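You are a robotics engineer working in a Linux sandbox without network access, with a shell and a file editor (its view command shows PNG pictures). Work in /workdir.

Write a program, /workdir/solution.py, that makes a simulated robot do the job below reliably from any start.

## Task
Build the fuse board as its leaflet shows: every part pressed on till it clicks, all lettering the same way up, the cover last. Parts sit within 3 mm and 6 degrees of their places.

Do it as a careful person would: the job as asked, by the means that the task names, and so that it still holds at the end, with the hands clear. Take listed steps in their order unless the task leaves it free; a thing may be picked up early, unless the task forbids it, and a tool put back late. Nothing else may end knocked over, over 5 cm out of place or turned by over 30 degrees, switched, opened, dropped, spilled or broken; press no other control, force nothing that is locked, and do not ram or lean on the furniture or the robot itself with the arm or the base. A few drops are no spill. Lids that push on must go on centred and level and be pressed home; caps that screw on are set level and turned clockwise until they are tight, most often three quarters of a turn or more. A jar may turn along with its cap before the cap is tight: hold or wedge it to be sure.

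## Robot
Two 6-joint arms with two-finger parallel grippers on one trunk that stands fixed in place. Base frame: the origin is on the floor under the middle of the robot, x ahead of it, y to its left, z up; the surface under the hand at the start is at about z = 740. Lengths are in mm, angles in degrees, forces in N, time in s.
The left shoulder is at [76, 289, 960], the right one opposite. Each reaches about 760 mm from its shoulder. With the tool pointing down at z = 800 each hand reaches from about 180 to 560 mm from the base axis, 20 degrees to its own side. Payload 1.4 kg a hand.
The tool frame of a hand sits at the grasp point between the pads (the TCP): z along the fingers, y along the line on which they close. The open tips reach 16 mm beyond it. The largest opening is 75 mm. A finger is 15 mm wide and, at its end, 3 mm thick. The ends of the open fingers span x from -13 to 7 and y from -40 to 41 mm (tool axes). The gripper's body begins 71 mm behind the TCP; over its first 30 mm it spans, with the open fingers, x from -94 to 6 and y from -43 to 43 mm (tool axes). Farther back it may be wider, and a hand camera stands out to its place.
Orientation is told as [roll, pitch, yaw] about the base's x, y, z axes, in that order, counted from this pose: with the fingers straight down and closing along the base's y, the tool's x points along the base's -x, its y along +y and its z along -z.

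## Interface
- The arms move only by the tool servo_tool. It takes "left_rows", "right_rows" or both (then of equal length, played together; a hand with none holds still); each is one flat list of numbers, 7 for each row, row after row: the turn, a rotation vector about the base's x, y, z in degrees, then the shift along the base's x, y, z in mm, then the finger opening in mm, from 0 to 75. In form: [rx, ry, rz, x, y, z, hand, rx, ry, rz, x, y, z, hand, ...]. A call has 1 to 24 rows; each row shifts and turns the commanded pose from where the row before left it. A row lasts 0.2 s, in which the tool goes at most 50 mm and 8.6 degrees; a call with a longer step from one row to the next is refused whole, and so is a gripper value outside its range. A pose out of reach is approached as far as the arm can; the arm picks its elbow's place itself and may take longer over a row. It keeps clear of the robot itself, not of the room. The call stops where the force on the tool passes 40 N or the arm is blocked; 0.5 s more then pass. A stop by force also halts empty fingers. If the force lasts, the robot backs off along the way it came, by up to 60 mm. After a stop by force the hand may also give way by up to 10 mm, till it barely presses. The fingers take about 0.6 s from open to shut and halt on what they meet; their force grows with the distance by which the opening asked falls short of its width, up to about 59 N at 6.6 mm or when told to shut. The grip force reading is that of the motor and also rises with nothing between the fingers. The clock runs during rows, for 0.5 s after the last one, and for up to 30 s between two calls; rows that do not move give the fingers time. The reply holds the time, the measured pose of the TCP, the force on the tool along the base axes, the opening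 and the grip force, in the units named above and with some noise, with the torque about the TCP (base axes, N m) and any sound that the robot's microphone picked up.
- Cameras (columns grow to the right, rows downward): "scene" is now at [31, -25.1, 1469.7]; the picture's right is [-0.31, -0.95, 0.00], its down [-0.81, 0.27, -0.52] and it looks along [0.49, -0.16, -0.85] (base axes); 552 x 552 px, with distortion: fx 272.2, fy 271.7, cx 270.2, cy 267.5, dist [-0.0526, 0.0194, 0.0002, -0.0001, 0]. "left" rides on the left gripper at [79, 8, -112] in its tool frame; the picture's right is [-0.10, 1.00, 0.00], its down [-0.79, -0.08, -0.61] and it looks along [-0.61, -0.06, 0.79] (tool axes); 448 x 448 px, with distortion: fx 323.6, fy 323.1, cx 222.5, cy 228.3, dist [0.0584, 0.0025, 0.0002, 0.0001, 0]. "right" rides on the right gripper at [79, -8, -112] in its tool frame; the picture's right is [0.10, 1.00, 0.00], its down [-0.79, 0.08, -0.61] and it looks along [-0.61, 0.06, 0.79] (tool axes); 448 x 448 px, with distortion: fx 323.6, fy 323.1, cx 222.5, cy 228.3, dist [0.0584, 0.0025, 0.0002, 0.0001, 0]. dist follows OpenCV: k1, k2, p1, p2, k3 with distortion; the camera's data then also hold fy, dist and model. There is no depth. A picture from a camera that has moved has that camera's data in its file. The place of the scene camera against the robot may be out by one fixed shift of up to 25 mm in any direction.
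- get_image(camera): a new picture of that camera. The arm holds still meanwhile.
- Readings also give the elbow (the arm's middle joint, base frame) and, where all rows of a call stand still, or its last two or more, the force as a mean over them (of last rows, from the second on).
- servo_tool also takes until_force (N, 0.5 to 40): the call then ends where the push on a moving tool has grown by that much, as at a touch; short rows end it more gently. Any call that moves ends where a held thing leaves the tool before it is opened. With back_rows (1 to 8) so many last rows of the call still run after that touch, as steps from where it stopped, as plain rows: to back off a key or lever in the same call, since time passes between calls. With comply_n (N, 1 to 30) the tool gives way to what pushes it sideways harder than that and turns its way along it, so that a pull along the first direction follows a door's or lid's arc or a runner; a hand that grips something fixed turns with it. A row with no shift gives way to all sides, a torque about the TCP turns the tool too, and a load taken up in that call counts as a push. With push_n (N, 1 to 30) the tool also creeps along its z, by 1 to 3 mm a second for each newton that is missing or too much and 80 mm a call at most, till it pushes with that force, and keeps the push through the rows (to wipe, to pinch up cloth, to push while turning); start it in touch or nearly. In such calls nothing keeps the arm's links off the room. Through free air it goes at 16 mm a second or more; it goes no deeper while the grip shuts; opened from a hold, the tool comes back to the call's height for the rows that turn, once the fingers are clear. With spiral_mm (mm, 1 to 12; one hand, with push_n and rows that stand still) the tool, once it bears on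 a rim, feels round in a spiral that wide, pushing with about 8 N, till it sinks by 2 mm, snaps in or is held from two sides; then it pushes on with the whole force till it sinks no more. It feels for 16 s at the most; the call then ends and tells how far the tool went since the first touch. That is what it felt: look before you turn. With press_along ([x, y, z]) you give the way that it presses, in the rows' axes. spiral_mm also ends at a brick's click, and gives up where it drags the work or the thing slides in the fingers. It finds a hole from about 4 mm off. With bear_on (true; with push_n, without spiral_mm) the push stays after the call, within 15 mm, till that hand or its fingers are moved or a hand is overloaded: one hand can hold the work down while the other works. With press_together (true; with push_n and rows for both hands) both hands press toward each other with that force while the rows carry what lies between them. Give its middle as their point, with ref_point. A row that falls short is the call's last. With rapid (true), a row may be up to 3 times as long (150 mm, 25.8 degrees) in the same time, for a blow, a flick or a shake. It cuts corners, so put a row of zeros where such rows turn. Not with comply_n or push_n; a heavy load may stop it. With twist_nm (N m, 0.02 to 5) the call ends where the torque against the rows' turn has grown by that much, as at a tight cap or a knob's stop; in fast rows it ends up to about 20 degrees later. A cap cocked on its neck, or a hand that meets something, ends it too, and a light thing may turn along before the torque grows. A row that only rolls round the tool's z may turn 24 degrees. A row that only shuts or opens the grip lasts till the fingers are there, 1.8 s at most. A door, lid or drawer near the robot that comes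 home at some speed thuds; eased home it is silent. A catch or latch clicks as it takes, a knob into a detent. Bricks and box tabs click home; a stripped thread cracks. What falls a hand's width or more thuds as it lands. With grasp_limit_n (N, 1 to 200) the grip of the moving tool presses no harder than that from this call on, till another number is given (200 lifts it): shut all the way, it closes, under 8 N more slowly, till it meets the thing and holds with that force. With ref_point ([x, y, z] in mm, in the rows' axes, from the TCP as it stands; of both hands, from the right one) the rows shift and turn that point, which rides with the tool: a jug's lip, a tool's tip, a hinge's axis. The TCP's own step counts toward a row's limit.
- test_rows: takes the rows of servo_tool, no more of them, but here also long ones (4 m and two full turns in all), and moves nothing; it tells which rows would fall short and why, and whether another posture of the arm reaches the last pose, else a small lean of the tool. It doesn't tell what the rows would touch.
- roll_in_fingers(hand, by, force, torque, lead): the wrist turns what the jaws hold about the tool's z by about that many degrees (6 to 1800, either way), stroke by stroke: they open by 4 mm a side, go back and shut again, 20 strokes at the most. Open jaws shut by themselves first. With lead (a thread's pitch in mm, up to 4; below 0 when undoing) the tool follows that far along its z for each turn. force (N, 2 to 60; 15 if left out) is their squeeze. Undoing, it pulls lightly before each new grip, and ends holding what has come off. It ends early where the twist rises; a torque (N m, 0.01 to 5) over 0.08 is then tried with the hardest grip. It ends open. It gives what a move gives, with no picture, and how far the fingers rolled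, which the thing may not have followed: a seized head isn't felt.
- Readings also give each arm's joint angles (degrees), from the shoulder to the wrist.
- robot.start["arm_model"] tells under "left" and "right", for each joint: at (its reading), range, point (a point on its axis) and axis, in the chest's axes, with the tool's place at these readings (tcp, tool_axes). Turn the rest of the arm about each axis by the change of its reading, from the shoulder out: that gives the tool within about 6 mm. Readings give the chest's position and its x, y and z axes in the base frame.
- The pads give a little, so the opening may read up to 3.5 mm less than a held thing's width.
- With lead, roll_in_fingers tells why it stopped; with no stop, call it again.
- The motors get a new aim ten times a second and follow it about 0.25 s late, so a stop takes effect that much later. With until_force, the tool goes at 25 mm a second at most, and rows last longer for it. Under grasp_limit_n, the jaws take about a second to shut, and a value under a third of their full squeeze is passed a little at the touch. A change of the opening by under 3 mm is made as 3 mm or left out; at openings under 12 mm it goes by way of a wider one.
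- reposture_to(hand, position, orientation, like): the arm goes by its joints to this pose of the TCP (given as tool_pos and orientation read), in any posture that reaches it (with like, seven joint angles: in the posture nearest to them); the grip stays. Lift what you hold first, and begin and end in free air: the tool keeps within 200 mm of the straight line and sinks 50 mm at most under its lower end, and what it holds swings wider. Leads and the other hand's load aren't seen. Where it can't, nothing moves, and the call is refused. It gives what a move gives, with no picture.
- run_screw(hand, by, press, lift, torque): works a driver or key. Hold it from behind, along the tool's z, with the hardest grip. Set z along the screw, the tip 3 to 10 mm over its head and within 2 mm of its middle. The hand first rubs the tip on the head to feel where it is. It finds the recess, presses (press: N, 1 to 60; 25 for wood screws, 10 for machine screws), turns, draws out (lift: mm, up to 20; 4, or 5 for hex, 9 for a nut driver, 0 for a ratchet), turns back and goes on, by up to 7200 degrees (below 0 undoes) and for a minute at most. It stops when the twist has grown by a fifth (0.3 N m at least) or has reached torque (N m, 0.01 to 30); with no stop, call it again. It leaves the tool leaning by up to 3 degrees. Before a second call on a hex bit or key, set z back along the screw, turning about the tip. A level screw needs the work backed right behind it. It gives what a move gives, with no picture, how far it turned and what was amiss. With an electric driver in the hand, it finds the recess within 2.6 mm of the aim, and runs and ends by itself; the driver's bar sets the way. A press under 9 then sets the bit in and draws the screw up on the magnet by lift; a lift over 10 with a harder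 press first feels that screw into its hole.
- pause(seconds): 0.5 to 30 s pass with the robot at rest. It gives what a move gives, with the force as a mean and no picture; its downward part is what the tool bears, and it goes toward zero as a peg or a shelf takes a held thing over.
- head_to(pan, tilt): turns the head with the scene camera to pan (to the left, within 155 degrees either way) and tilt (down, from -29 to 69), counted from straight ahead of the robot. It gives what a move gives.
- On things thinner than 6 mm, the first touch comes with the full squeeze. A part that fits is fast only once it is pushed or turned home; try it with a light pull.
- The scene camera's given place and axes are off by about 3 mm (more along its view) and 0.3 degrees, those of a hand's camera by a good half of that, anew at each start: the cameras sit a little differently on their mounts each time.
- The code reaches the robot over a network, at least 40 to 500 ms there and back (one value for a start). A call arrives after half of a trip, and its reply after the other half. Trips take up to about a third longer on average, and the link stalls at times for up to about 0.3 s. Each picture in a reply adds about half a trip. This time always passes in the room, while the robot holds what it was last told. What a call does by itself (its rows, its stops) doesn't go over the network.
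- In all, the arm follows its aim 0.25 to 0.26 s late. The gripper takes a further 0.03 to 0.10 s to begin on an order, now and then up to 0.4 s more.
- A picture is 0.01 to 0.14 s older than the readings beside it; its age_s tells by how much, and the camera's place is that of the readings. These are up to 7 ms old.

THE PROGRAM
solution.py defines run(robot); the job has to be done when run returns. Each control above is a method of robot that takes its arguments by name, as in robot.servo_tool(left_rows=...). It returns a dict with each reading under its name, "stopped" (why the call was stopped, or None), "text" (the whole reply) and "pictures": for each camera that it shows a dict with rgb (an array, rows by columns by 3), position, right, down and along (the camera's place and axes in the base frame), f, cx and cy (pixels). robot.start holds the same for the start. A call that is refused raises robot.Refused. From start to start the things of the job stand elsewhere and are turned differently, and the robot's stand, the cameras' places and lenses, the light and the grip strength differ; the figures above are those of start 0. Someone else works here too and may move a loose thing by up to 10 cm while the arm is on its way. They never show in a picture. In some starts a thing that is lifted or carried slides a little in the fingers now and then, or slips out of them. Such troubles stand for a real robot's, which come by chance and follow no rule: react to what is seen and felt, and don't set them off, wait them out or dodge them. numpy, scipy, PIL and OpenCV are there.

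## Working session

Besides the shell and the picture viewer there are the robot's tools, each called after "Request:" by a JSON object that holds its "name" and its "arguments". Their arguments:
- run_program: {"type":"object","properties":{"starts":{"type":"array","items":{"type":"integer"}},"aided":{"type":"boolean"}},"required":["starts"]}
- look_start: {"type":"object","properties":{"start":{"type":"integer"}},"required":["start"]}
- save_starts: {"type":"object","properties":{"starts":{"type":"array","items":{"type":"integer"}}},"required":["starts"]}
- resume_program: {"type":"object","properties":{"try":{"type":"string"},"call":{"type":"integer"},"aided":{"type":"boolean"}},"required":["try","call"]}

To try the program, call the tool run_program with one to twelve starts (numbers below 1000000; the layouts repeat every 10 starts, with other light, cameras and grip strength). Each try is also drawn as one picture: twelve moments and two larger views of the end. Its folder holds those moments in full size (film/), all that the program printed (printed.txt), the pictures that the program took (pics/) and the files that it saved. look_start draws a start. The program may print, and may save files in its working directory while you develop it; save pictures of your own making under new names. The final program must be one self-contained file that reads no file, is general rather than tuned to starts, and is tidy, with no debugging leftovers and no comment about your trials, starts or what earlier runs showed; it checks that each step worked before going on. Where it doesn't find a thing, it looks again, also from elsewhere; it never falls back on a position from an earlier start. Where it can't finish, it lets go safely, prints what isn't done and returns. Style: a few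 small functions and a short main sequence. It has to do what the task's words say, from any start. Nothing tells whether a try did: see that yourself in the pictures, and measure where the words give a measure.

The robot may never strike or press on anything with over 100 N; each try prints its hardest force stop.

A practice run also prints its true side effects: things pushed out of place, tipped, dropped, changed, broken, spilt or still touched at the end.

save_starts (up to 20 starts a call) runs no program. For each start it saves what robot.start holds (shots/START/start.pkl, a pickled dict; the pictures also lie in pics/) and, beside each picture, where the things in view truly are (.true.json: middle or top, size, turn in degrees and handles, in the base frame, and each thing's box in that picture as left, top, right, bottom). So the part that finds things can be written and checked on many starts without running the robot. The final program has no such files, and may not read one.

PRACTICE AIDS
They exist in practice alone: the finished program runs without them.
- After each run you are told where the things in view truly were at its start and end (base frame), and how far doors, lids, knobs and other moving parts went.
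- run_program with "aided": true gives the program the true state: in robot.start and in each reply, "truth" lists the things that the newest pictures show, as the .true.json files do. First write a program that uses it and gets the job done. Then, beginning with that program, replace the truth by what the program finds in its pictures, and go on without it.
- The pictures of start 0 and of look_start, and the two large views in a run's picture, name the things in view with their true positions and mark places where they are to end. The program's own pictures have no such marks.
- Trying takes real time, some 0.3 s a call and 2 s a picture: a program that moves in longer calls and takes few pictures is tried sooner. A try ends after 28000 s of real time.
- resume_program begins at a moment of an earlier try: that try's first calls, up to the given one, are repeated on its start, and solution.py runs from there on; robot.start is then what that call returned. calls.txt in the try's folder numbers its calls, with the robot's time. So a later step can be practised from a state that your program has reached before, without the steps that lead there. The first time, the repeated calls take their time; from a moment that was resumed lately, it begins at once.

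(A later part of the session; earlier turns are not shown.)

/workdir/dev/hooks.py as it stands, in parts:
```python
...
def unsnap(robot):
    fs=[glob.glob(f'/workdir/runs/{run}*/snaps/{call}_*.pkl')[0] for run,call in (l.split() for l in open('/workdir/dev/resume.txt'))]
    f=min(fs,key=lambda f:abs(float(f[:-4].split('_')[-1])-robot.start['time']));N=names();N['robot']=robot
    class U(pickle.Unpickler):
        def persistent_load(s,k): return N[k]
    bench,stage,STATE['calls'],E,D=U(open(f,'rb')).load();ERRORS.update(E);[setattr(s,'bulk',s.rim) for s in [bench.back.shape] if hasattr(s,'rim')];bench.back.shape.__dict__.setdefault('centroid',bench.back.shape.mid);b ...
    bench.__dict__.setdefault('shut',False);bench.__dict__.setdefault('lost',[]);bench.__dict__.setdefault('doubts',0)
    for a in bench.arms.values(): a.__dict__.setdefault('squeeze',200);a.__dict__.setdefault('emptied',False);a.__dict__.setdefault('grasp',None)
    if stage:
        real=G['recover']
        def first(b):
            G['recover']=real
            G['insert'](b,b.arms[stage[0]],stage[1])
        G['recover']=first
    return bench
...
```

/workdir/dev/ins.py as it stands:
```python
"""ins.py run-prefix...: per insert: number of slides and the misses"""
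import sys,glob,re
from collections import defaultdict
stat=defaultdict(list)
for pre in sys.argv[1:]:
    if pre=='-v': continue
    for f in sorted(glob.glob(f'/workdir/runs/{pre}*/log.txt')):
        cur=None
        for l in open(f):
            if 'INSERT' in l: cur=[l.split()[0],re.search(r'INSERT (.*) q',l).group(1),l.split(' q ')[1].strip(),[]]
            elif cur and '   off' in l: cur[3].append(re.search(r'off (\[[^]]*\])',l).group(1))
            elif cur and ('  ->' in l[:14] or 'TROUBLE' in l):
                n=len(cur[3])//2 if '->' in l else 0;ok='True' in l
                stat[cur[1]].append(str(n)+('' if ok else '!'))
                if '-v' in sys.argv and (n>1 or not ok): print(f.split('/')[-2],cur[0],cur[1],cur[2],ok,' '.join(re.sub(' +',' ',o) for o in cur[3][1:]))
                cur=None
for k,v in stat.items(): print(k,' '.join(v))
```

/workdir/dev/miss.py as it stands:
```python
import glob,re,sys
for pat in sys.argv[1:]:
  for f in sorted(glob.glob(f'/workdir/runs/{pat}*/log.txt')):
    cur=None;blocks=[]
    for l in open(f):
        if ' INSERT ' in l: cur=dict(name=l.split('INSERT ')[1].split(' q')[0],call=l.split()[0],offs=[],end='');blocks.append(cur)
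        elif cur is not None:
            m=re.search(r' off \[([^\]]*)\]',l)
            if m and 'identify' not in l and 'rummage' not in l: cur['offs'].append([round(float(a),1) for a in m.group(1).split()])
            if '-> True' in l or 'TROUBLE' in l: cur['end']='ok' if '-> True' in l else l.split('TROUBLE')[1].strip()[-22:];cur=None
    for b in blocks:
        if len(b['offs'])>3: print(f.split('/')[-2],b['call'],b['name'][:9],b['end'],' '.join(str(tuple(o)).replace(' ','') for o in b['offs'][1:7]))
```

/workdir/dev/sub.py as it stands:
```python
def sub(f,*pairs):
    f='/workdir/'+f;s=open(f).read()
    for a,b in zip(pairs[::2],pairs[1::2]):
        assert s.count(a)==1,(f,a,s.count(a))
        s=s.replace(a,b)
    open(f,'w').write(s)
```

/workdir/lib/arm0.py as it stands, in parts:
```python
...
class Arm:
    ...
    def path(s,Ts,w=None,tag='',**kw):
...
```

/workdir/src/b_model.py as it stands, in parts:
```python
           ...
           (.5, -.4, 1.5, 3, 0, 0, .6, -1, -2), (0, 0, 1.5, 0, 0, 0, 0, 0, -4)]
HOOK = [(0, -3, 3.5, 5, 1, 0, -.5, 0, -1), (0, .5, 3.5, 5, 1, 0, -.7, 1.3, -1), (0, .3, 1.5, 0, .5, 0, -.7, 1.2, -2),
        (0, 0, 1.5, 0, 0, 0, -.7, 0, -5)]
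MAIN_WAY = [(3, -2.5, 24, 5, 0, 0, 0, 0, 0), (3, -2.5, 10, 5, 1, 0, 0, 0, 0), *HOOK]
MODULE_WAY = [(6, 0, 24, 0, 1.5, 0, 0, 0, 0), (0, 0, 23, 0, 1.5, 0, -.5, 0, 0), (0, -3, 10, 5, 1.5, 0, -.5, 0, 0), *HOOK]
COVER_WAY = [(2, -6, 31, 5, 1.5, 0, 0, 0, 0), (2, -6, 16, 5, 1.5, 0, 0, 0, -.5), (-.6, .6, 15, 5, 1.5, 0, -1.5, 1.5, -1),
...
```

```bash
cd /workdir; python3 - <<'E'
import sys;sys.path[:0]=['/workdir/dev']
from sub import sub
sub('src/b_model.py',"HOOK = [(0, -3, 3.5,","HOOK = [(0, -5.5, 3.5,","MAIN_WAY = [(3, -2.5, 24, 5, 0, 0, 0, 0, 0), (3, -2.5, 10,","MAIN_WAY = [(3, -4.5, 24, 5, 0, 0, 0, 0, 0), (3, -4.5, 10,","(0, -3, 10, 5, 1.5, 0, -.5, 0, 0), *HOOK]","(0, -5.5, 10, 5, 1.5, 0, -.5, 0, 0), *HOOK]")
E
python3 build.py dev/truth.py dev/hooks.py; cp -r src src_046
```

```text
built 1770 lines
```

Request:
{"name": "run_program", "arguments": {"starts": [89,119,204,195,110,150,116,161,105,114,197,218], "aided": true}}

```text
start 89: the program ran to its end; ended at 1431 s after 688 calls; force stops 0; side effects: none; picture: runs/052_start89/film.png
truly, at the start (base frame, mm): fuse board back middle [482.0, -199.0, 752.0], turned -179.0 degrees; blue neutral bar middle [341.0, -33.0, 746.0], turned 104.0 degrees; green earth bar middle [331.0, -210.0, 746.0], turned 96.0 degrees; main isolator middle [641.0, -478.0, 758.0], turned 171.0 degrees; fault current breaker middle [540.0, -437.0, 758.0], turned 8.0 degrees; yellow lever breaker middle [404.0, 81.0, 778.0], turned -77.0 degrees; blue lever breaker middle [586.0, 86.0, 778.0], turned -104.0 degrees; black lever breaker middle [504.0, 40.0, 778.0], turned -92.0 degrees; black lever breaker middle [476.0, -42.0, 778.0], turned -122.0 degrees; green lever breaker middle [486.0, 214.0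, 778.0], turned -69.0 degrees; green lever breaker middle [441.0, 156.0, 778.0], turned -100.0 degrees; fuse board cover middle [388.0, -430.0, 771.0], turned -84.0 degrees; screw foot middle [405.0, 410.0, 766.0], turned -90.0 degrees; screw foot middle [405.0, 330.0, 766.0], turned -90.0 degrees; thick pine block middle [445.0, 370.0, 753.0], turned -90.0 degrees; screw foot middle [485.0, 410.0, 766.0], turned -90.0 degrees
truly, at the end (base frame, mm): fuse board back middle [524.0, -208.0, 752.0], turned 110.0 degrees; main isolator middle [548.0, -276.0, 783.0], turned 111.0 degrees; fault current breaker middle [536.0, -242.0, 783.0], turned 110.0 degrees; yellow lever breaker middle [527.0, -217.0, 783.0], turned 110.0 degrees; blue lever breaker middle [521.0, -200.0, 783.0], turned 110.0 degrees; black lever breaker middle [509.0, -166.0, 783.0], turned 110.0 degrees; black lever breaker middle [515.0, -183.0, 783.0], turned 110.0 degrees; green lever breaker middle [497.0, -132.0, 783.0], turned 110.0 degrees; green lever breaker middle [503.0, -149.0, 783.0], turned 110.0 degrees; fuse board cover middle [524.0, -208.0, 784.0], turned 110.0 degrees; screw foot middle [405.0, 410.0, 766.0], turned -90.0 degrees; screw foot middle [405.0, 330.0, 766.0], turned -90.0 degrees; thick pine block middle [445.0, 370.0, 753.0], turned -90.0 degrees; screw foot middle [485.0, 410.0, 766.0], turned -90.0 degrees; screw foot middle [485.0, 330.0, 766.0], turned -90.0 degrees; cabinet floor panel middle [464.0, 650.0, 749.0], turned -90.0 degrees
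The fuse board is built.
calls 688 t 1430.8 cpu 149

start 119: the program ran to its end; ended at 1339 s after 665 calls; force stops 0; side effects: none; picture: runs/052_start119/film.png
truly, at the start (base frame, mm): fuse board back middle [482.0, -199.0, 752.0], turned -179.0 degrees; blue neutral bar middle [341.0, -33.0, 746.0], turned 104.0 degrees; green earth bar middle [331.0, -210.0, 746.0], turned 96.0 degrees; main isolator middle [641.0, -478.0, 758.0], turned 171.0 degrees; fault current breaker middle [540.0, -437.0, 758.0], turned 8.0 degrees; yellow lever breaker middle [404.0, 81.0, 778.0], turned -77.0 degrees; blue lever breaker middle [586.0, 86.0, 778.0], turned -104.0 degrees; black lever breaker middle [504.0, 40.0, 778.0], turned -92.0 degrees; black lever breaker middle [476.0, -42.0, 778.0], turned -122.0 degrees; green lever breaker middle [486.0, 214.0, 778.0], turned -69.0 degrees; green lever breaker middle [441.0, 156.0, 778.0], turned -100.0 degrees; fuse board cover middle [388.0, -430.0, 771.0], turned -84.0 degrees; screw foot middle [405.0, 410.0, 766.0], turned -90.0 degrees; screw foot middle [405.0, 330.0, 766.0], turned -90.0 degrees; thick pine block middle [445.0, 370.0, 753.0], turned -90.0 degrees; screw foot middle [485.0, 410.0, 766.0], turned -90.0 degrees
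truly, at the end (base frame, mm): fuse board back middle [469.0, -186.0, 752.0], turned -93.0 degrees; main isolator middle [473.0, -114.0, 783.0], turned -92.0 degrees; fault current breaker middle [471.0, -150.0, 783.0], turned -92.0 degrees; yellow lever breaker middle [470.0, -177.0, 783.0], turned -92.0 degrees; blue lever breaker middle [469.0, -195.0, 783.0], turned -93.0 degrees; black lever breaker middle [467.0, -231.0, 783.0], turned -94.0 degrees; black lever breaker middle [468.0, -213.0, 783.0], turned -93.0 degrees; green lever breaker middle [465.0, -267.0, 783.0], turned -94.0 degrees; green lever breaker middle [466.0, -249.0, 783.0], turned -94.0 degrees; fuse board cover middle [469.0, -186.0, 784.0], turned 87.0 degrees; screw foot middle [405.0, 410.0, 766.0], turned -90.0 degrees; screw foot middle [405.0, 330.0, 766.0], turned -90.0 degrees; thick pine block middle [445.0, 370.0, 753.0], turned -90.0 degrees; screw foot middle [485.0, 410.0, 766.0], turned -90.0 degrees; screw foot middle [485.0, 330.0, 766.0], turned -90.0 degrees; cabinet floor panel middle [464.0, 650.0, 749.0], turned -90.0 degrees
The fuse board is built.
calls 665 t 1338.8 cpu 148

start 204: the program ran to its end; ended at 1712 s after 884 calls; force stops 0; side effects: none; picture: runs/052_start204/film.png
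truly, at the start (base frame, mm): fuse board back middle [369.0, -137.0, 752.0], turned -93.0 degrees; blue neutral bar middle [230.0, 25.0, 746.0], turned -180.0 degrees; green earth bar middle [481.0, -299.0, 746.0], turned -58.0 degrees; main isolator middle [476.0, -404.0, 758.0], turned -93.0 degrees; fault current breaker middle [518.0, -143.0, 758.0], turned 12.0 degrees; yellow lever breaker middle [274.0, 121.0, 778.0], turned -91.0 degrees; blue lever breaker middle [494.0, 99.0, 778.0], turned -89.0 degrees; black lever breaker middle [480.0, 58.0, 778.0], turned -79.0 degrees; black lever breaker middle [352.0, 43.0, 778.0], turned -53.0 degrees; green lever breaker middle [345.0, 186.0, 778.0], turned -91.0 degrees; fuse board cover middle [301.0, -424.0, 771.0], turned -82.0 degrees; screw foot middle [305.0, 330.0, 766.0], turned -90.0 degrees; screw foot middle [385.0, 330.0, 766.0], turned -90.0 degrees; thick pine block middle [345.0, 370.0, 753.0], turned -90.0 degrees; fuse board leaflet middle [682.0, -112.0, 873.0], turned -94.0 degrees; leg socket middle [480.0, 317.0, 759.0], turned -93.0 degrees
truly, at the end (base frame, mm): fuse board back middle [370.0, -141.0, 752.0], turned -76.0 degrees; main isolator middle [353.0, -72.0, 783.0], turned -75.0 degrees; fault current breaker middle [362.0, -106.0, 783.0], turned -76.0 degrees; yellow lever breaker middle [368.0, -133.0, 783.0], turned -77.0 degrees; blue lever breaker middle [372.0, -150.0, 783.0], turned -77.0 degrees; black lever breaker middle [377.0, -168.0, 783.0], turned -77.0 degrees; black lever breaker middle [381.0, -185.0, 783.0], turned -77.0 degrees; green lever breaker middle [385.0, -203.0, 783.0], turned -77.0 degrees; green lever breaker middle [390.0, -220.0, 783.0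], turned -77.0 degrees; fuse board cover middle [370.0, -141.0, 784.0], turned -76.0 degrees; screw foot middle [305.0, 410.0, 766.0], turned -90.0 degrees; screw foot middle [305.0, 330.0, 766.0], turned -90.0 degrees; screw foot middle [385.0, 410.0, 766.0], turned -90.0 degrees; thick pine block middle [345.0, 370.0, 753.0], turned -90.0 degrees; screw foot middle [385.0, 330.0, 766.0], turned -90.0 degrees; cabinet floor panel middle [364.0, 650.0, 749.0], turned -90.0 degrees
the right arm stopped in row 6 (right hand): the held thing left the tool; the commanded pose is now the measured one
the green earth bar is not as expected
the left arm stopped in row 6 (left hand): the held thing left the tool; the commanded pose is now the measured one
the right arm stopped in row 6 (right hand): the held thing left the tool; the commanded pose is now the measured one
The fuse board is built.
calls 884 t 1712.4 cpu 230

start 195: the program ran to its end; ended at 1331 s after 691 calls; force stops 0; side effects: none; picture: runs/052_start195/film.png
truly, at the start (base frame, mm): fuse board back middle [470.0, -163.0, 752.0], turned 77.0 degrees; blue neutral bar middle [281.0, 12.0, 746.0], turned -88.0 degrees; green earth bar middle [255.0, -134.0, 746.0], turned -126.0 degrees; main isolator middle [670.0, -446.0, 758.0], turned 136.0 degrees; fault current breaker middle [265.0, -255.0, 758.0], turned -116.0 degrees; yellow lever breaker middle [341.0, 105.0, 778.0], turned -105.0 degrees; blue lever breaker middle [499.0, 92.0, 778.0], turned -92.0 degrees; black lever breaker middle [538.0, 9.0, 778.0], turned -63.0 degrees; black lever breaker middle [407.0, 18.0, 778.0], turned -90.0 degrees; green lever breaker middle [547.0, 200.0, 778.0], turned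 -121.0 degrees; green lever breaker middle [364.0, 205.0, 778.0], turned -72.0 degrees; fuse board cover middle [325.0, -422.0, 771.0], turned -90.0 degrees; screw foot middle [355.0, 330.0, 766.0], turned -90.0 degrees; screw foot middle [435.0, 330.0, 766.0], turned -90.0 degrees; thick pine block middle [395.0, 370.0, 753.0], turned -90.0 degrees; screw foot middle [355.0, 410.0, 766.0], turned -90.0 degrees
truly, at the end (base frame, mm): fuse board back middle [467.0, -179.0, 752.0], turned 99.0 degrees; main isolator middle [478.0, -250.0, 783.0], turned 100.0 degrees; fault current breaker middle [472.0, -215.0, 783.0], turned 99.0 degrees; yellow lever breaker middle [468.0, -188.0, 783.0], turned 99.0 degrees; blue lever breaker middle [465.0, -170.0, 783.0], turned 99.0 degrees; black lever breaker middle [460.0, -135.0, 783.0], turned 98.0 degrees; black lever breaker middle [463.0, -153.0, 783.0], turned 99.0 degrees; green lever breaker middle [454.0, -99.0, 783.0], turned 98.0 degrees; green lever breaker middle [457.0, -117.0, 783.0], turned 98.0 degrees; fuse board cover middle [467.0, -179.0, 784.0], turned -81.0 degrees; screw foot middle [355.0, 410.0, 766.0], turned -90.0 degrees; screw foot middle [355.0, 330.0, 766.0], turned -90.0 degrees; thick pine block middle [395.0, 370.0, 753.0], turned -90.0 degrees; screw foot middle [435.0, 410.0, 766.0], turned -90.0 degrees; screw foot middle [435.0, 330.0, 766.0], turned -90.0 degrees; cabinet floor panel middle [414.0, 650.0, 749.0], turned -90.0 degrees
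The fuse board is built.
calls 691 t 1331.1 cpu 155

start 110: the program ran to its end; ended at 1456 s after 725 calls; force stops 0; side effects: none; picture: runs/052_start110/film.png
truly, at the start (base frame, mm): fuse board back middle [454.0, -106.0, 752.0], turned 174.0 degrees; blue neutral bar middle [355.0, -254.0, 746.0], turned 179.0 degrees; green earth bar middle [474.0, -263.0, 746.0], turned -151.0 degrees; main isolator middle [581.0, -471.0, 758.0], turned -115.0 degrees; fault current breaker middle [586.0, -358.0, 758.0], turned 96.0 degrees; yellow lever breaker middle [358.0, 87.0, 778.0], turned -67.0 degrees; blue lever breaker middle [517.0, 88.0, 778.0], turned -87.0 degrees; black lever breaker middle [508.0, 35.0, 778.0], turned -103.0 degrees; black lever breaker middle [382.0, 20.0, 778.0], turned -101.0 degrees; green lever breaker middle [594.0, 204.0, 778.0], turned -80.0 degrees; green lever breaker middle [441.0, 187.0, 778.0], turned -61.0 degrees; fuse board cover middle [370.0, -433.0, 771.0], turned -88.0 degrees; screw foot middle [405.0, 330.0, 766.0], turned -90.0 degrees; screw foot middle [485.0, 330.0, 766.0], turned -90.0 degrees; thick pine block middle [445.0, 370.0, 753.0], turned -90.0 degrees; screw foot middle [405.0, 410.0, 766.0], turned -90.0 degrees
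truly, at the end (base frame, mm): fuse board back middle [444.0, -121.0, 752.0], turned 111.0 degrees; main isolator middle [470.0, -188.0, 783.0], turned 113.0 degrees; fault current breaker middle [457.0, -154.0, 783.0], turned 112.0 degrees; yellow lever breaker middle [447.0, -129.0, 783.0], turned 112.0 degrees; blue lever breaker middle [440.0, -113.0, 783.0], turned 111.0 degrees; black lever breaker middle [427.0, -79.0, 783.0], turned 111.0 degrees; black lever breaker middle [434.0, -96.0, 783.0], turned 111.0 degrees; green lever breaker middle [414.0, -45.0, 783.0], turned 111.0 degrees; green lever breaker middle [421.0, -62.0, 783.0], turned 111.0 degrees; fuse board cover middle [444.0, -121.0, 784.0], turned -69.0 degrees; screw foot middle [405.0, 410.0, 766.0], turned -90.0 degrees; screw foot middle [405.0, 330.0, 766.0], turned -90.0 degrees; thick pine block middle [445.0, 370.0, 753.0], turned -90.0 degrees; screw foot middle [485.0, 410.0, 766.0], turned -90.0 degrees; screw foot middle [485.0, 330.0, 766.0], turned -90.0 degrees; cabinet floor panel middle [464.0, 650.0, 749.0], turned -90.0 degrees
the left arm stopped in row 6 (left hand): the held thing left the tool; the commanded pose is now the measured one
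The fuse board is built.
calls 725 t 1456.2 cpu 181

start 150: the program ran to its end; ended at 1446 s after 713 calls; force stops 0; side effects: none; picture: runs/052_start150/film.png
truly, at the start (base frame, mm): fuse board back middle [454.0, -106.0, 752.0], turned 174.0 degrees; blue neutral bar middle [355.0, -254.0, 746.0], turned 179.0 degrees; green earth bar middle [474.0, -263.0, 746.0], turned -151.0 degrees; main isolator middle [581.0, -471.0, 758.0], turned -115.0 degrees; fault current breaker middle [586.0, -358.0, 758.0], turned 96.0 degrees; yellow lever breaker middle [358.0, 87.0, 778.0], turned -67.0 degrees; blue lever breaker middle [517.0, 88.0, 778.0], turned -87.0 degrees; black lever breaker middle [508.0, 35.0, 778.0], turned -103.0 degrees; black lever breaker middle [382.0, 20.0, 778.0], turned -101.0 degrees; green lever breaker middle [594.0, 204.0, 778.0], turned -80.0 degrees; green lever breaker middle [441.0, 187.0, 778.0], turned -61.0 degrees; fuse board cover middle [370.0, -433.0, 771.0], turned -88.0 degrees; screw foot middle [405.0, 330.0, 766.0], turned -90.0 degrees; screw foot middle [485.0, 330.0, 766.0], turned -90.0 degrees; thick pine block middle [445.0, 370.0, 753.0], turned -90.0 degrees; screw foot middle [405.0, 410.0, 766.0], turned -90.0 degrees
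truly, at the end (base frame, mm): fuse board back middle [439.0, -119.0, 752.0], turned 110.0 degrees; main isolator middle [463.0, -187.0, 783.0], turned 110.0 degrees; fault current breaker middle [451.0, -153.0, 783.0], turned 110.0 degrees; yellow lever breaker middle [442.0, -128.0, 783.0], turned 110.0 degrees; blue lever breaker middle [436.0, -111.0, 783.0], turned 110.0 degrees; black lever breaker middle [423.0, -77.0, 783.0], turned 109.0 degrees; black lever breaker middle [430.0, -94.0, 783.0], turned 109.0 degrees; green lever breaker middle [411.0, -43.0, 783.0], turned 110.0 degrees; green lever breaker middle [417.0, -60.0, 783.0], turned 109.0 degrees; fuse board cover middle [439.0, -119.0, 784.0], turned -70.0 degrees; screw foot middle [405.0, 410.0, 766.0], turned -90.0 degrees; screw foot middle [405.0, 330.0, 766.0], turned -90.0 degrees; thick pine block middle [445.0, 370.0, 753.0], turned -90.0 degrees; screw foot middle [485.0, 410.0, 766.0], turned -90.0 degrees; screw foot middle [485.0, 330.0, 766.0], turned -90.0 degrees; cabinet floor panel middle [464.0, 650.0, 749.0], turned -90.0 degrees
the fault current breaker is not as expected
The fuse board is built.
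calls 713 t 1446.4 cpu 194

start 116: the program ran to its end; ended at 1459 s after 677 calls; force stops 0; side effects: none; picture: runs/052_start116/film.png
truly, at the start (base frame, mm): fuse board back middle [512.0, -153.0, 752.0], turned -94.0 degrees; blue neutral bar middle [313.0, -216.0, 746.0], turned -146.0 degrees; green earth bar middle [348.0, -103.0, 746.0], turned -32.0 degrees; main isolator middle [597.0, -469.0, 758.0], turned -47.0 degrees; fault current breaker middle [609.0, -326.0, 758.0], turned -178.0 degrees; yellow lever breaker middle [355.0, 86.0, 778.0], turned -70.0 degrees; blue lever breaker middle [539.0, 102.0, 778.0], turned -70.0 degrees; black lever breaker middle [572.0, 36.0, 778.0], turned -81.0 degrees; black lever breaker middle [411.0, 9.0, 778.0], turned -91.0 degrees; green lever breaker middle [654.0, 179.0, 778.0], turned -89.0 degrees; green lever breaker middle [557.0, 176.0, 778.0], turned -53.0 degrees; fuse board cover middle [391.0, -425.0, 771.0], turned -81.0 degrees; screw foot middle [405.0, 330.0, 766.0], turned -90.0 degrees; screw foot middle [485.0, 330.0, 766.0], turned -90.0 degrees; thick pine block middle [445.0, 370.0, 753.0], turned -90.0 degrees; screw foot middle [405.0, 410.0, 766.0], turned -90.0 degrees
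truly, at the end (base frame, mm): fuse board back middle [465.0, -141.0, 752.0], turned -77.0 degrees; main isolator middle [450.0, -70.0, 783.0], turned -77.0 degrees; fault current breaker middle [457.0, -105.0, 783.0], turned -77.0 degrees; yellow lever breaker middle [463.0, -132.0, 783.0], turned -78.0 degrees; blue lever breaker middle [467.0, -149.0, 783.0], turned -79.0 degrees; black lever breaker middle [475.0, -184.0, 783.0], turned -78.0 degrees; black lever breaker middle [471.0, -167.0, 783.0], turned -78.0 degrees; green lever breaker middle [483.0, -220.0, 783.0], turned -78.0 degrees; green lever breaker middle [479.0, -202.0, 783.0], turned -78.0 degrees; fuse board cover middle [465.0, -141.0, 784.0], turned 103.0 degrees; screw foot middle [405.0, 410.0, 766.0], turned -90.0 degrees; screw foot middle [405.0, 330.0, 766.0], turned -90.0 degrees; thick pine block middle [445.0, 370.0, 753.0], turned -90.0 degrees; screw foot middle [485.0, 410.0, 766.0], turned -90.0 degrees; screw foot middle [485.0, 330.0, 766.0], turned -90.0 degrees; cabinet floor panel middle [464.0, 650.0, 749.0], turned -90.0 degrees
The fuse board is built.
calls 677 t 1459.3 cpu 145

start 161: the program ran to its end; ended at 1333 s after 646 calls; force stops 0; side effects: none; picture: runs/052_start161/film.png
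truly, at the start (base frame, mm): fuse board back middle [473.0, -194.0, 752.0], turned -92.0 degrees; blue neutral bar middle [498.0, -413.0, 746.0], turned 82.0 degrees; green earth bar middle [554.0, 128.0, 746.0], turned 30.0 degrees; main isolator middle [630.0, -574.0, 758.0], turned 95.0 degrees; fault current breaker middle [590.0, -383.0, 758.0], turned 140.0 degrees; yellow lever breaker middle [361.0, 28.0, 778.0], turned -103.0 degrees; blue lever breaker middle [501.0, 53.0, 778.0], turned -99.0 degrees; black lever breaker middle [606.0, -44.0, 778.0], turned -73.0 degrees; black lever breaker middle [466.0, -6.0, 778.0], turned -79.0 degrees; green lever breaker middle [691.0, 60.0, 778.0], turned -64.0 degrees; green lever breaker middle [340.0, 114.0, 778.0], turned -104.0 degrees; fuse board cover middle [364.0, -456.0, 771.0], turned -75.0 degrees; screw foot middle [405.0, 360.0, 766.0], turned -90.0 degrees; screw foot middle [405.0, 280.0, 766.0], turned -90.0 degrees; thick pine block middle [445.0, 320.0, 753.0], turned -90.0 degrees; screw foot middle [485.0, 360.0, 766.0], turned -90.0 degrees
truly, at the end (base frame, mm): fuse board back middle [476.0, -190.0, 752.0], turned -94.0 degrees; main isolator middle [481.0, -118.0, 783.0], turned -93.0 degrees; fault current breaker middle [479.0, -154.0, 783.0], turned -93.0 degrees; yellow lever breaker middle [477.0, -181.0, 783.0], turned -94.0 degrees; blue lever breaker middle [476.0, -199.0, 783.0], turned -94.0 degrees; black lever breaker middle [473.0, -235.0, 783.0], turned -94.0 degrees; black lever breaker middle [474.0, -217.0, 783.0], turned -95.0 degrees; green lever breaker middle [471.0, -271.0, 783.0], turned -94.0 degrees; green lever breaker middle [472.0, -253.0, 783.0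], turned -94.0 degrees; fuse board cover middle [476.0, -190.0, 784.0], turned 86.0 degrees; screw foot middle [405.0, 360.0, 766.0], turned -90.0 degrees; screw foot middle [405.0, 280.0, 766.0], turned -90.0 degrees; thick pine block middle [445.0, 320.0, 753.0], turned -90.0 degrees; screw foot middle [485.0, 360.0, 766.0], turned -90.0 degrees; cabinet floor panel middle [464.0, 600.0, 749.0], turned -90.0 degrees; screw foot middle [485.0, 280.0, 766.0], turned -90.0 degrees
the green earth bar is not where it should be
The fuse board is built.
calls 646 t 1332.8 cpu 166

start 105: the program ran to its end; ended at 1380 s after 683 calls; force stops 0; side effects: none; picture: runs/052_start105/film.png
truly, at the start (base frame, mm): fuse board back middle [470.0, -163.0, 752.0], turned 77.0 degrees; blue neutral bar middle [281.0, 12.0, 746.0], turned -88.0 degrees; green earth bar middle [255.0, -134.0, 746.0], turned -126.0 degrees; main isolator middle [670.0, -446.0, 758.0], turned 136.0 degrees; fault current breaker middle [265.0, -255.0, 758.0], turned -116.0 degrees; yellow lever breaker middle [341.0, 105.0, 778.0], turned -105.0 degrees; blue lever breaker middle [499.0, 92.0, 778.0], turned -92.0 degrees; black lever breaker middle [538.0, 9.0, 778.0], turned -63.0 degrees; black lever breaker middle [407.0, 18.0, 778.0], turned -90.0 degrees; green lever breaker middle [547.0, 200.0, 778.0], turned -121.0 degrees; green lever breaker middle [364.0, 205.0, 778.0], turned -72.0 degrees; fuse board cover middle [325.0, -422.0, 771.0], turned -90.0 degrees; screw foot middle [355.0, 330.0, 766.0], turned -90.0 degrees; screw foot middle [435.0, 330.0, 766.0], turned -90.0 degrees; thick pine block middle [395.0, 370.0, 753.0], turned -90.0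 degrees; leg socket middle [530.0, 317.0, 759.0], turned -93.0 degrees
truly, at the end (base frame, mm): fuse board back middle [419.0, -159.0, 752.0], turned 110.0 degrees; green earth bar middle [348.0, -136.0, 757.0], turned 109.0 degrees; main isolator middle [443.0, -227.0, 783.0], turned 111.0 degrees; fault current breaker middle [431.0, -193.0, 783.0], turned 110.0 degrees; yellow lever breaker middle [422.0, -167.0, 783.0], turned 110.0 degrees; blue lever breaker middle [416.0, -150.0, 783.0], turned 109.0 degrees; black lever breaker middle [404.0, -116.0, 783.0], turned 109.0 degrees; black lever breaker middle [410.0, -133.0, 783.0], turned 109.0 degrees; green lever breaker middle [392.0, -82.0, 783.0], turned 109.0 degrees; green lever breaker middle [398.0, -99.0, 783.0], turned 109.0 degrees; fuse board cover middle [419.0, -159.0, 784.0], turned -71.0 degrees; screw foot middle [355.0, 410.0, 766.0], turned -90.0 degrees; screw foot middle [355.0, 330.0, 766.0], turned -90.0 degrees; screw foot middle [435.0, 410.0, 766.0], turned -90.0 degrees; thick pine block middle [395.0, 370.0, 753.0], turned -90.0 degrees; screw foot middle [435.0, 330.0, 766.0], turned -90.0 degrees
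the blue neutral bar is held too low
The fuse board is built.
calls 683 t 1380.1 cpu 152

start 114: the program ran to its end; ended at 1381 s after 672 calls; force stops 0; side effects: none; picture: runs/052_start114/film.png
truly, at the start (base frame, mm): fuse board back middle [369.0, -137.0, 752.0], turned -93.0 degrees; blue neutral bar middle [230.0, 25.0, 746.0], turned -180.0 degrees; green earth bar middle [481.0, -299.0, 746.0], turned -58.0 degrees; main isolator middle [476.0, -404.0, 758.0], turned -93.0 degrees; fault current breaker middle [518.0, -143.0, 758.0], turned 12.0 degrees; yellow lever breaker middle [274.0, 121.0, 778.0], turned -91.0 degrees; blue lever breaker middle [494.0, 99.0, 778.0], turned -89.0 degrees; black lever breaker middle [480.0, 58.0, 778.0], turned -79.0 degrees; black lever breaker middle [352.0, 43.0, 778.0], turned -53.0 degrees; green lever breaker middle [467.0, 153.0, 778.0], turned -66.0 degrees; green lever breaker middle [345.0, 186.0, 778.0], turned -91.0 degrees; fuse board cover middle [301.0, -424.0, 771.0], turned -82.0 degrees; screw foot middle [305.0, 330.0, 766.0], turned -90.0 degrees; screw foot middle [385.0, 330.0, 766.0], turned -90.0 degrees; leg socket middle [480.0, 317.0, 759.0], turned -93.0 degrees; thick pine block middle [345.0, 370.0, 753.0], turned -90.0 degrees
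truly, at the end (base frame, mm): fuse board back middle [353.0, -131.0, 752.0], turned -74.0 degrees; blue neutral bar middle [398.0, -71.0, 757.0], turned -74.0 degrees; main isolator middle [333.0, -61.0, 783.0], turned -73.0 degrees; fault current breaker middle [343.0, -96.0, 783.0], turned -73.0 degrees; yellow lever breaker middle [350.0, -122.0, 783.0], turned -74.0 degrees; blue lever breaker middle [355.0, -139.0, 783.0], turned -75.0 degrees; black lever breaker middle [365.0, -174.0, 783.0], turned -75.0 degrees; black lever breaker middle [360.0, -156.0, 783.0], turned -75.0 degrees; green lever breaker middle [375.0, -208.0, 783.0], turned -75.0 degrees; green lever breaker middle [370.0, -191.0, 783.0], turned -75.0 degrees; fuse board cover middle [353.0, -131.0, 784.0], turned -74.0 degrees; screw foot middle [305.0, 410.0, 766.0], turned -90.0 degrees; screw foot middle [305.0, 330.0, 766.0], turned -90.0 degrees; screw foot middle [385.0, 410.0, 766.0], turned -90.0 degrees; thick pine block middle [345.0, 370.0, 753.0], turned -90.0 degrees; screw foot middle [385.0, 330.0, 766.0], turned -90.0 degrees
the back is not where it should be
The fuse board is built.
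calls 672 t 1380.9 cpu 169

start 197: the program ran to its end; ended at 1558 s after 724 calls; force stops 1, the hardest at 40 N; side effects: none; picture: runs/052_start197/film.png
truly, at the start (base frame, mm): fuse board back middle [494.0, -150.0, 752.0], turned 1.0 degrees; blue neutral bar middle [333.0, -211.0, 746.0], turned -89.0 degrees; green earth bar middle [321.0, -3.0, 746.0], turned -167.0 degrees; main isolator middle [585.0, -462.0, 758.0], turned 102.0 degrees; fault current breaker middle [569.0, -316.0, 758.0], turned 20.0 degrees; yellow lever breaker middle [456.0, -19.0, 778.0], turned -83.0 degrees; blue lever breaker middle [558.0, 104.0, 778.0], turned -113.0 degrees; black lever breaker middle [591.0, -12.0, 778.0], turned -107.0 degrees; black lever breaker middle [418.0, 74.0, 778.0], turned -66.0 degrees; green lever breaker middle [719.0, 132.0, 778.0], turned -63.0 degrees; green lever breaker middle [517.0, 46.0, 778.0], turned -101.0 degrees; fuse board cover middle [370.0, -415.0, 771.0], turned 82.0 degrees; screw foot middle [405.0, 330.0, 766.0], turned -90.0 degrees; screw foot middle [485.0, 330.0, 766.0], turned -90.0 degrees; thick pine block middle [445.0, 370.0, 753.0], turned -90.0 degrees; screw foot middle [405.0, 410.0, 766.0], turned -90.0 degrees
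truly, at the end (base frame, mm): fuse board back middle [480.0, -159.0, 752.0], turned -80.0 degrees; main isolator middle [468.0, -88.0, 783.0], turned -79.0 degrees; fault current breaker middle [474.0, -124.0, 783.0], turned -80.0 degrees; yellow lever breaker middle [478.0, -150.0, 783.0], turned -80.0 degrees; blue lever breaker middle [481.0, -168.0, 783.0], turned -81.0 degrees; black lever breaker middle [487.0, -203.0, 783.0], turned -81.0 degrees; black lever breaker middle [484.0, -186.0, 783.0], turned -81.0 degrees; green lever breaker middle [493.0, -239.0, 783.0], turned -82.0 degrees; green lever breaker middle [490.0, -221.0, 783.0], turned -82.0 degrees; fuse board cover middle [480.0, -159.0, 784.0], turned -81.0 degrees; screw foot middle [405.0, 410.0, 766.0], turned -90.0 degrees; screw foot middle [405.0, 330.0, 766.0], turned -90.0 degrees; thick pine block middle [445.0, 370.0, 753.0], turned -90.0 degrees; screw foot middle [485.0, 410.0, 766.0], turned -90.0 degrees; screw foot middle [485.0, 330.0, 766.0], turned -90.0 degrees; cabinet floor panel middle [464.0, 650.0, 749.0], turned -90.0 degrees
the blue neutral bar is not where it should be
The fuse board is built.
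calls 724 t 1557.6 cpu 151

start 218: the program ran to its end; ended at 1504 s after 706 calls; force stops 0; side effects: none; picture: runs/052_start218/film.png
truly, at the start (base frame, mm): fuse board back middle [409.0, -131.0, 752.0], turned -85.0 degrees; blue neutral bar middle [544.0, -35.0, 746.0], turned -70.0 degrees; green earth bar middle [272.0, -206.0, 746.0], turned -108.0 degrees; main isolator middle [539.0, -502.0, 758.0], turned -68.0 degrees; fault current breaker middle [501.0, -314.0, 758.0], turned 124.0 degrees; yellow lever breaker middle [269.0, 92.0, 778.0], turned -104.0 degrees; blue lever breaker middle [425.0, 80.0, 778.0], turned -73.0 degrees; black lever breaker middle [527.0, 45.0, 778.0], turned -80.0 degrees; black lever breaker middle [419.0, 22.0, 778.0], turned -93.0 degrees; green lever breaker middle [472.0, 156.0, 778.0], turned -63.0 degrees; green lever breaker middle [375.0, 162.0, 778.0], turned -98.0 degrees; fuse board cover middle [329.0, -420.0, 771.0], turned -101.0 degrees; screw foot middle [355.0, 410.0, 766.0], turned -90.0 degrees; screw foot middle [435.0, 410.0, 766.0], turned -90.0 degrees; thick pine block middle [395.0, 370.0, 753.0], turned -90.0 degrees; screw foot middle [355.0, 330.0, 766.0], turned -90.0 degrees
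truly, at the end (base frame, mm): fuse board back middle [431.0, -149.0, 752.0], turned -75.0 degrees; blue neutral bar middle [477.0, -90.0, 757.0], turned -75.0 degrees; main isolator middle [412.0, -80.0, 783.0], turned -74.0 degrees; fault current breaker middle [421.0, -115.0, 783.0], turned -75.0 degrees; yellow lever breaker middle [428.0, -141.0, 783.0], turned -75.0 degrees; blue lever breaker middle [433.0, -158.0, 783.0], turned -75.0 degrees; black lever breaker middle [442.0, -193.0, 783.0], turned -76.0 degrees; black lever breaker middle [438.0, -176.0, 783.0], turned -76.0 degrees; green lever breaker middle [452.0, -228.0, 783.0], turned -76.0 degrees; green lever breaker middle [447.0, -210.0, 783.0], turned -76.0 degrees; fuse board cover middle [431.0, -149.0, 784.0], turned 105.0 degrees; screw foot middle [355.0, 410.0, 766.0], turned -90.0 degrees; screw foot middle [355.0, 330.0, 766.0], turned -90.0 degrees; thick pine block middle [395.0, 370.0, 753.0], turned -90.0 degrees; screw foot middle [435.0, 410.0, 766.0], turned -90.0 degrees; screw foot middle [435.0, 330.0, 766.0], turned -90.0 degrees
the right arm stopped in row 6 (right hand): the held thing left the tool; the commanded pose is now the measured one
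the right arm stopped in row 5 (right hand): the held thing left the tool; the commanded pose is now the measured one
The fuse board is built.
calls 706 t 1504.0 cpu 179
```

View /workdir/runs/052_start218/film.png

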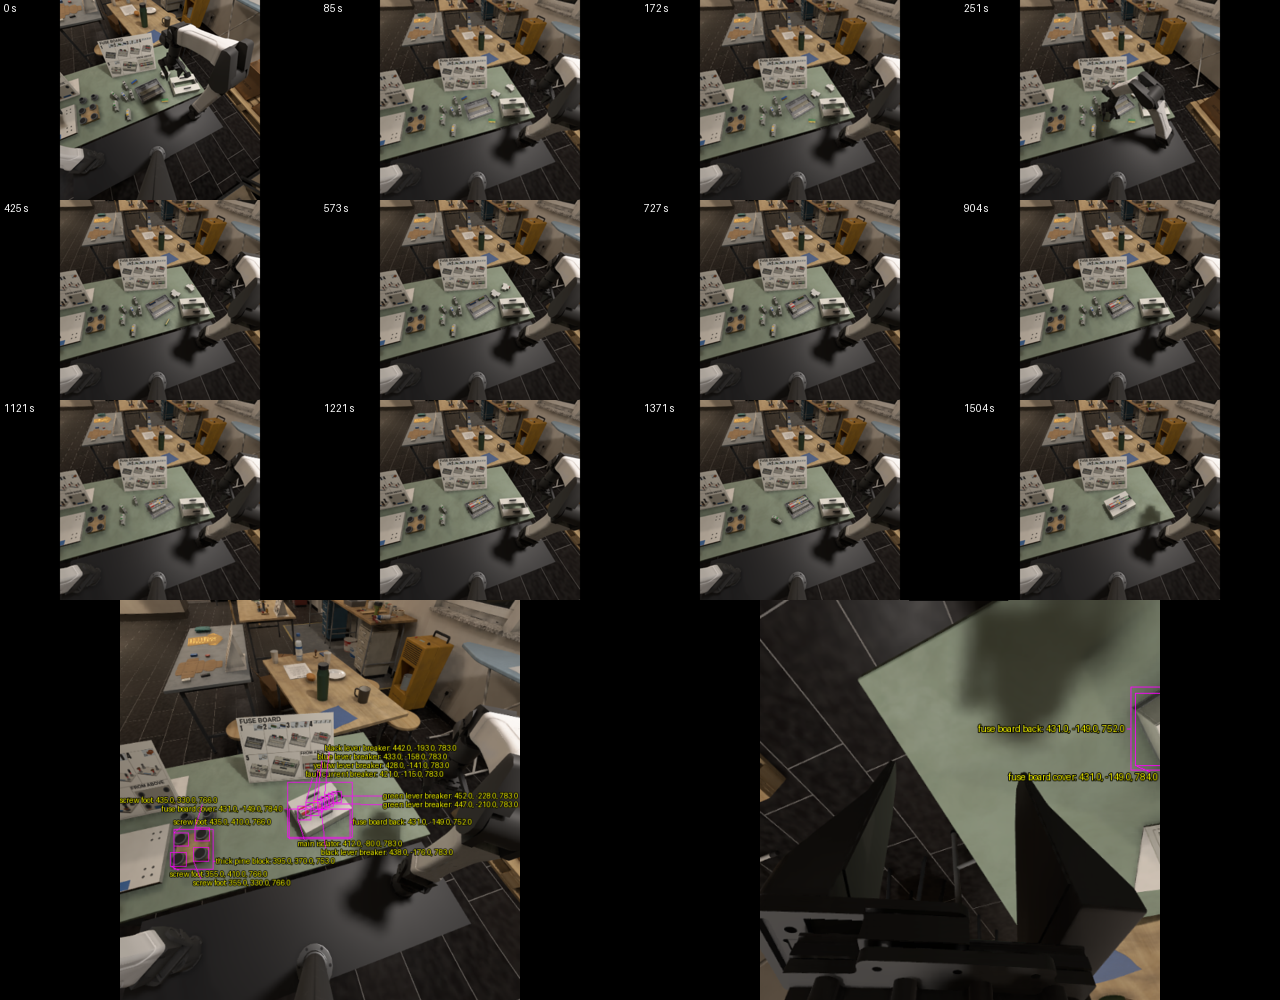

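```bash
cd /workdir; python3 dev/ins.py 052 | head -40; python3 dev/miss.py 052 | cut -c1-190; grep -h "TROUBLE\|stopped" runs/052_start{105,114,197,161,150,204}/log.txt | grep -v "built\|calls\|left the tool" | cut -c1-170
```

```text
blue neutral bar 0! 1 1 1 1 1 1 1 1 1 1 1 1
green earth bar 1 1 1 3 1 1 1 1 2 1 1 1
main isolator 1 1 1 1 1 1 1 1 1 1 1 1
fault current breaker 1 1 1 1 1 1 1 1 1 1 1 1
yellow breaker 1 1 1 1 1 1 1 1 1 1 1 1
blue breaker 1 1 1 1 1 1 1 1 1 1 1 1
black breaker 1 1 1 1 1 1 1 1 1 1 1 1 1 1 1 1 1 1 1 1 1 1 1 1
green breaker 1 1 1 1 1 1 1 1 1 1 1 1 1 1 1 1 1 2 1 1 1 1 1 1
cover 1 1 1 1 1 1 1 1 1 1 1 1
052_start116 152 green ear ok (-0.8,3.3,13.9) (-0.1,0.8,3.0) (-2.0,1.2,10.2) (-0.2,0.1,3.8) (0.8,4.6,12.2) (-0.1,0.1,1.8)
052_start197 239 green ear ok (3.6,1.8,13.0) (2.7,-2.0,5.8) (-7.8,1.5,10.2) (-0.0,1.4,2.3)
052_start197 658 green bre ok (5.8,-2.3,24.0) (-0.7,7.3,4.8) (-0.1,-1.5,18.7) (-1.1,-0.3,1.4)
124  285 TROUBLE the blue neutral bar is held too low
 53  152 TROUBLE the back is not where it should be
 98  258 TROUBLE the blue neutral bar is not where it should be
387  867    !! servo_tool ['heard: snap', 'stopped in row 5 (right hand): the force on the tool passed its limit at 40 N (the readings are from after the stop); the comma
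137  330 TROUBLE the green earth bar is not where it should be
299  657 TROUBLE the fault current breaker is not as expected
236  503 TROUBLE the green earth bar is not as expected
```

```bash
cd /workdir; python3 - <<'E'
import cv2,glob,numpy as np,pickle,sys
sys.path[:0]=['/workdir/src','/workdir/dev']
import rec
d='/workdir/runs/052_start218'
fs=sorted(glob.glob(d+'/pics/*_right.png'),key=lambda f:int(f.split('/')[-1].split('_')[0]))
ims=[cv2.imread(f) for f in (fs[-1],fs[-2],fs[-8],fs[-9])]
# the clearest view of the leaflet from a hand
best=[]
for r in ['052_start204','052_start114','052_start218']:
    for f in sorted(glob.glob(f'/workdir/runs/{r}/pics/*_[rl]*t.png'))[:60]:
        im=cv2.imread(f);best.append((cv2.Laplacian(im[:300],cv2.CV_32F).var(),f))
best.sort(reverse=True);ims+=[cv2.imread(f) for _,f in best[:2]]
ims=[cv2.resize(i,None,fx=1.4,fy=1.4,interpolation=cv2.INTER_CUBIC) for i in ims]
cv2.imwrite('/workdir/m.png',np.vstack([np.hstack(ims[:3]),np.hstack(ims[3:])]))
E
ls /workdir/pics | head
```

```text
(no output)
```

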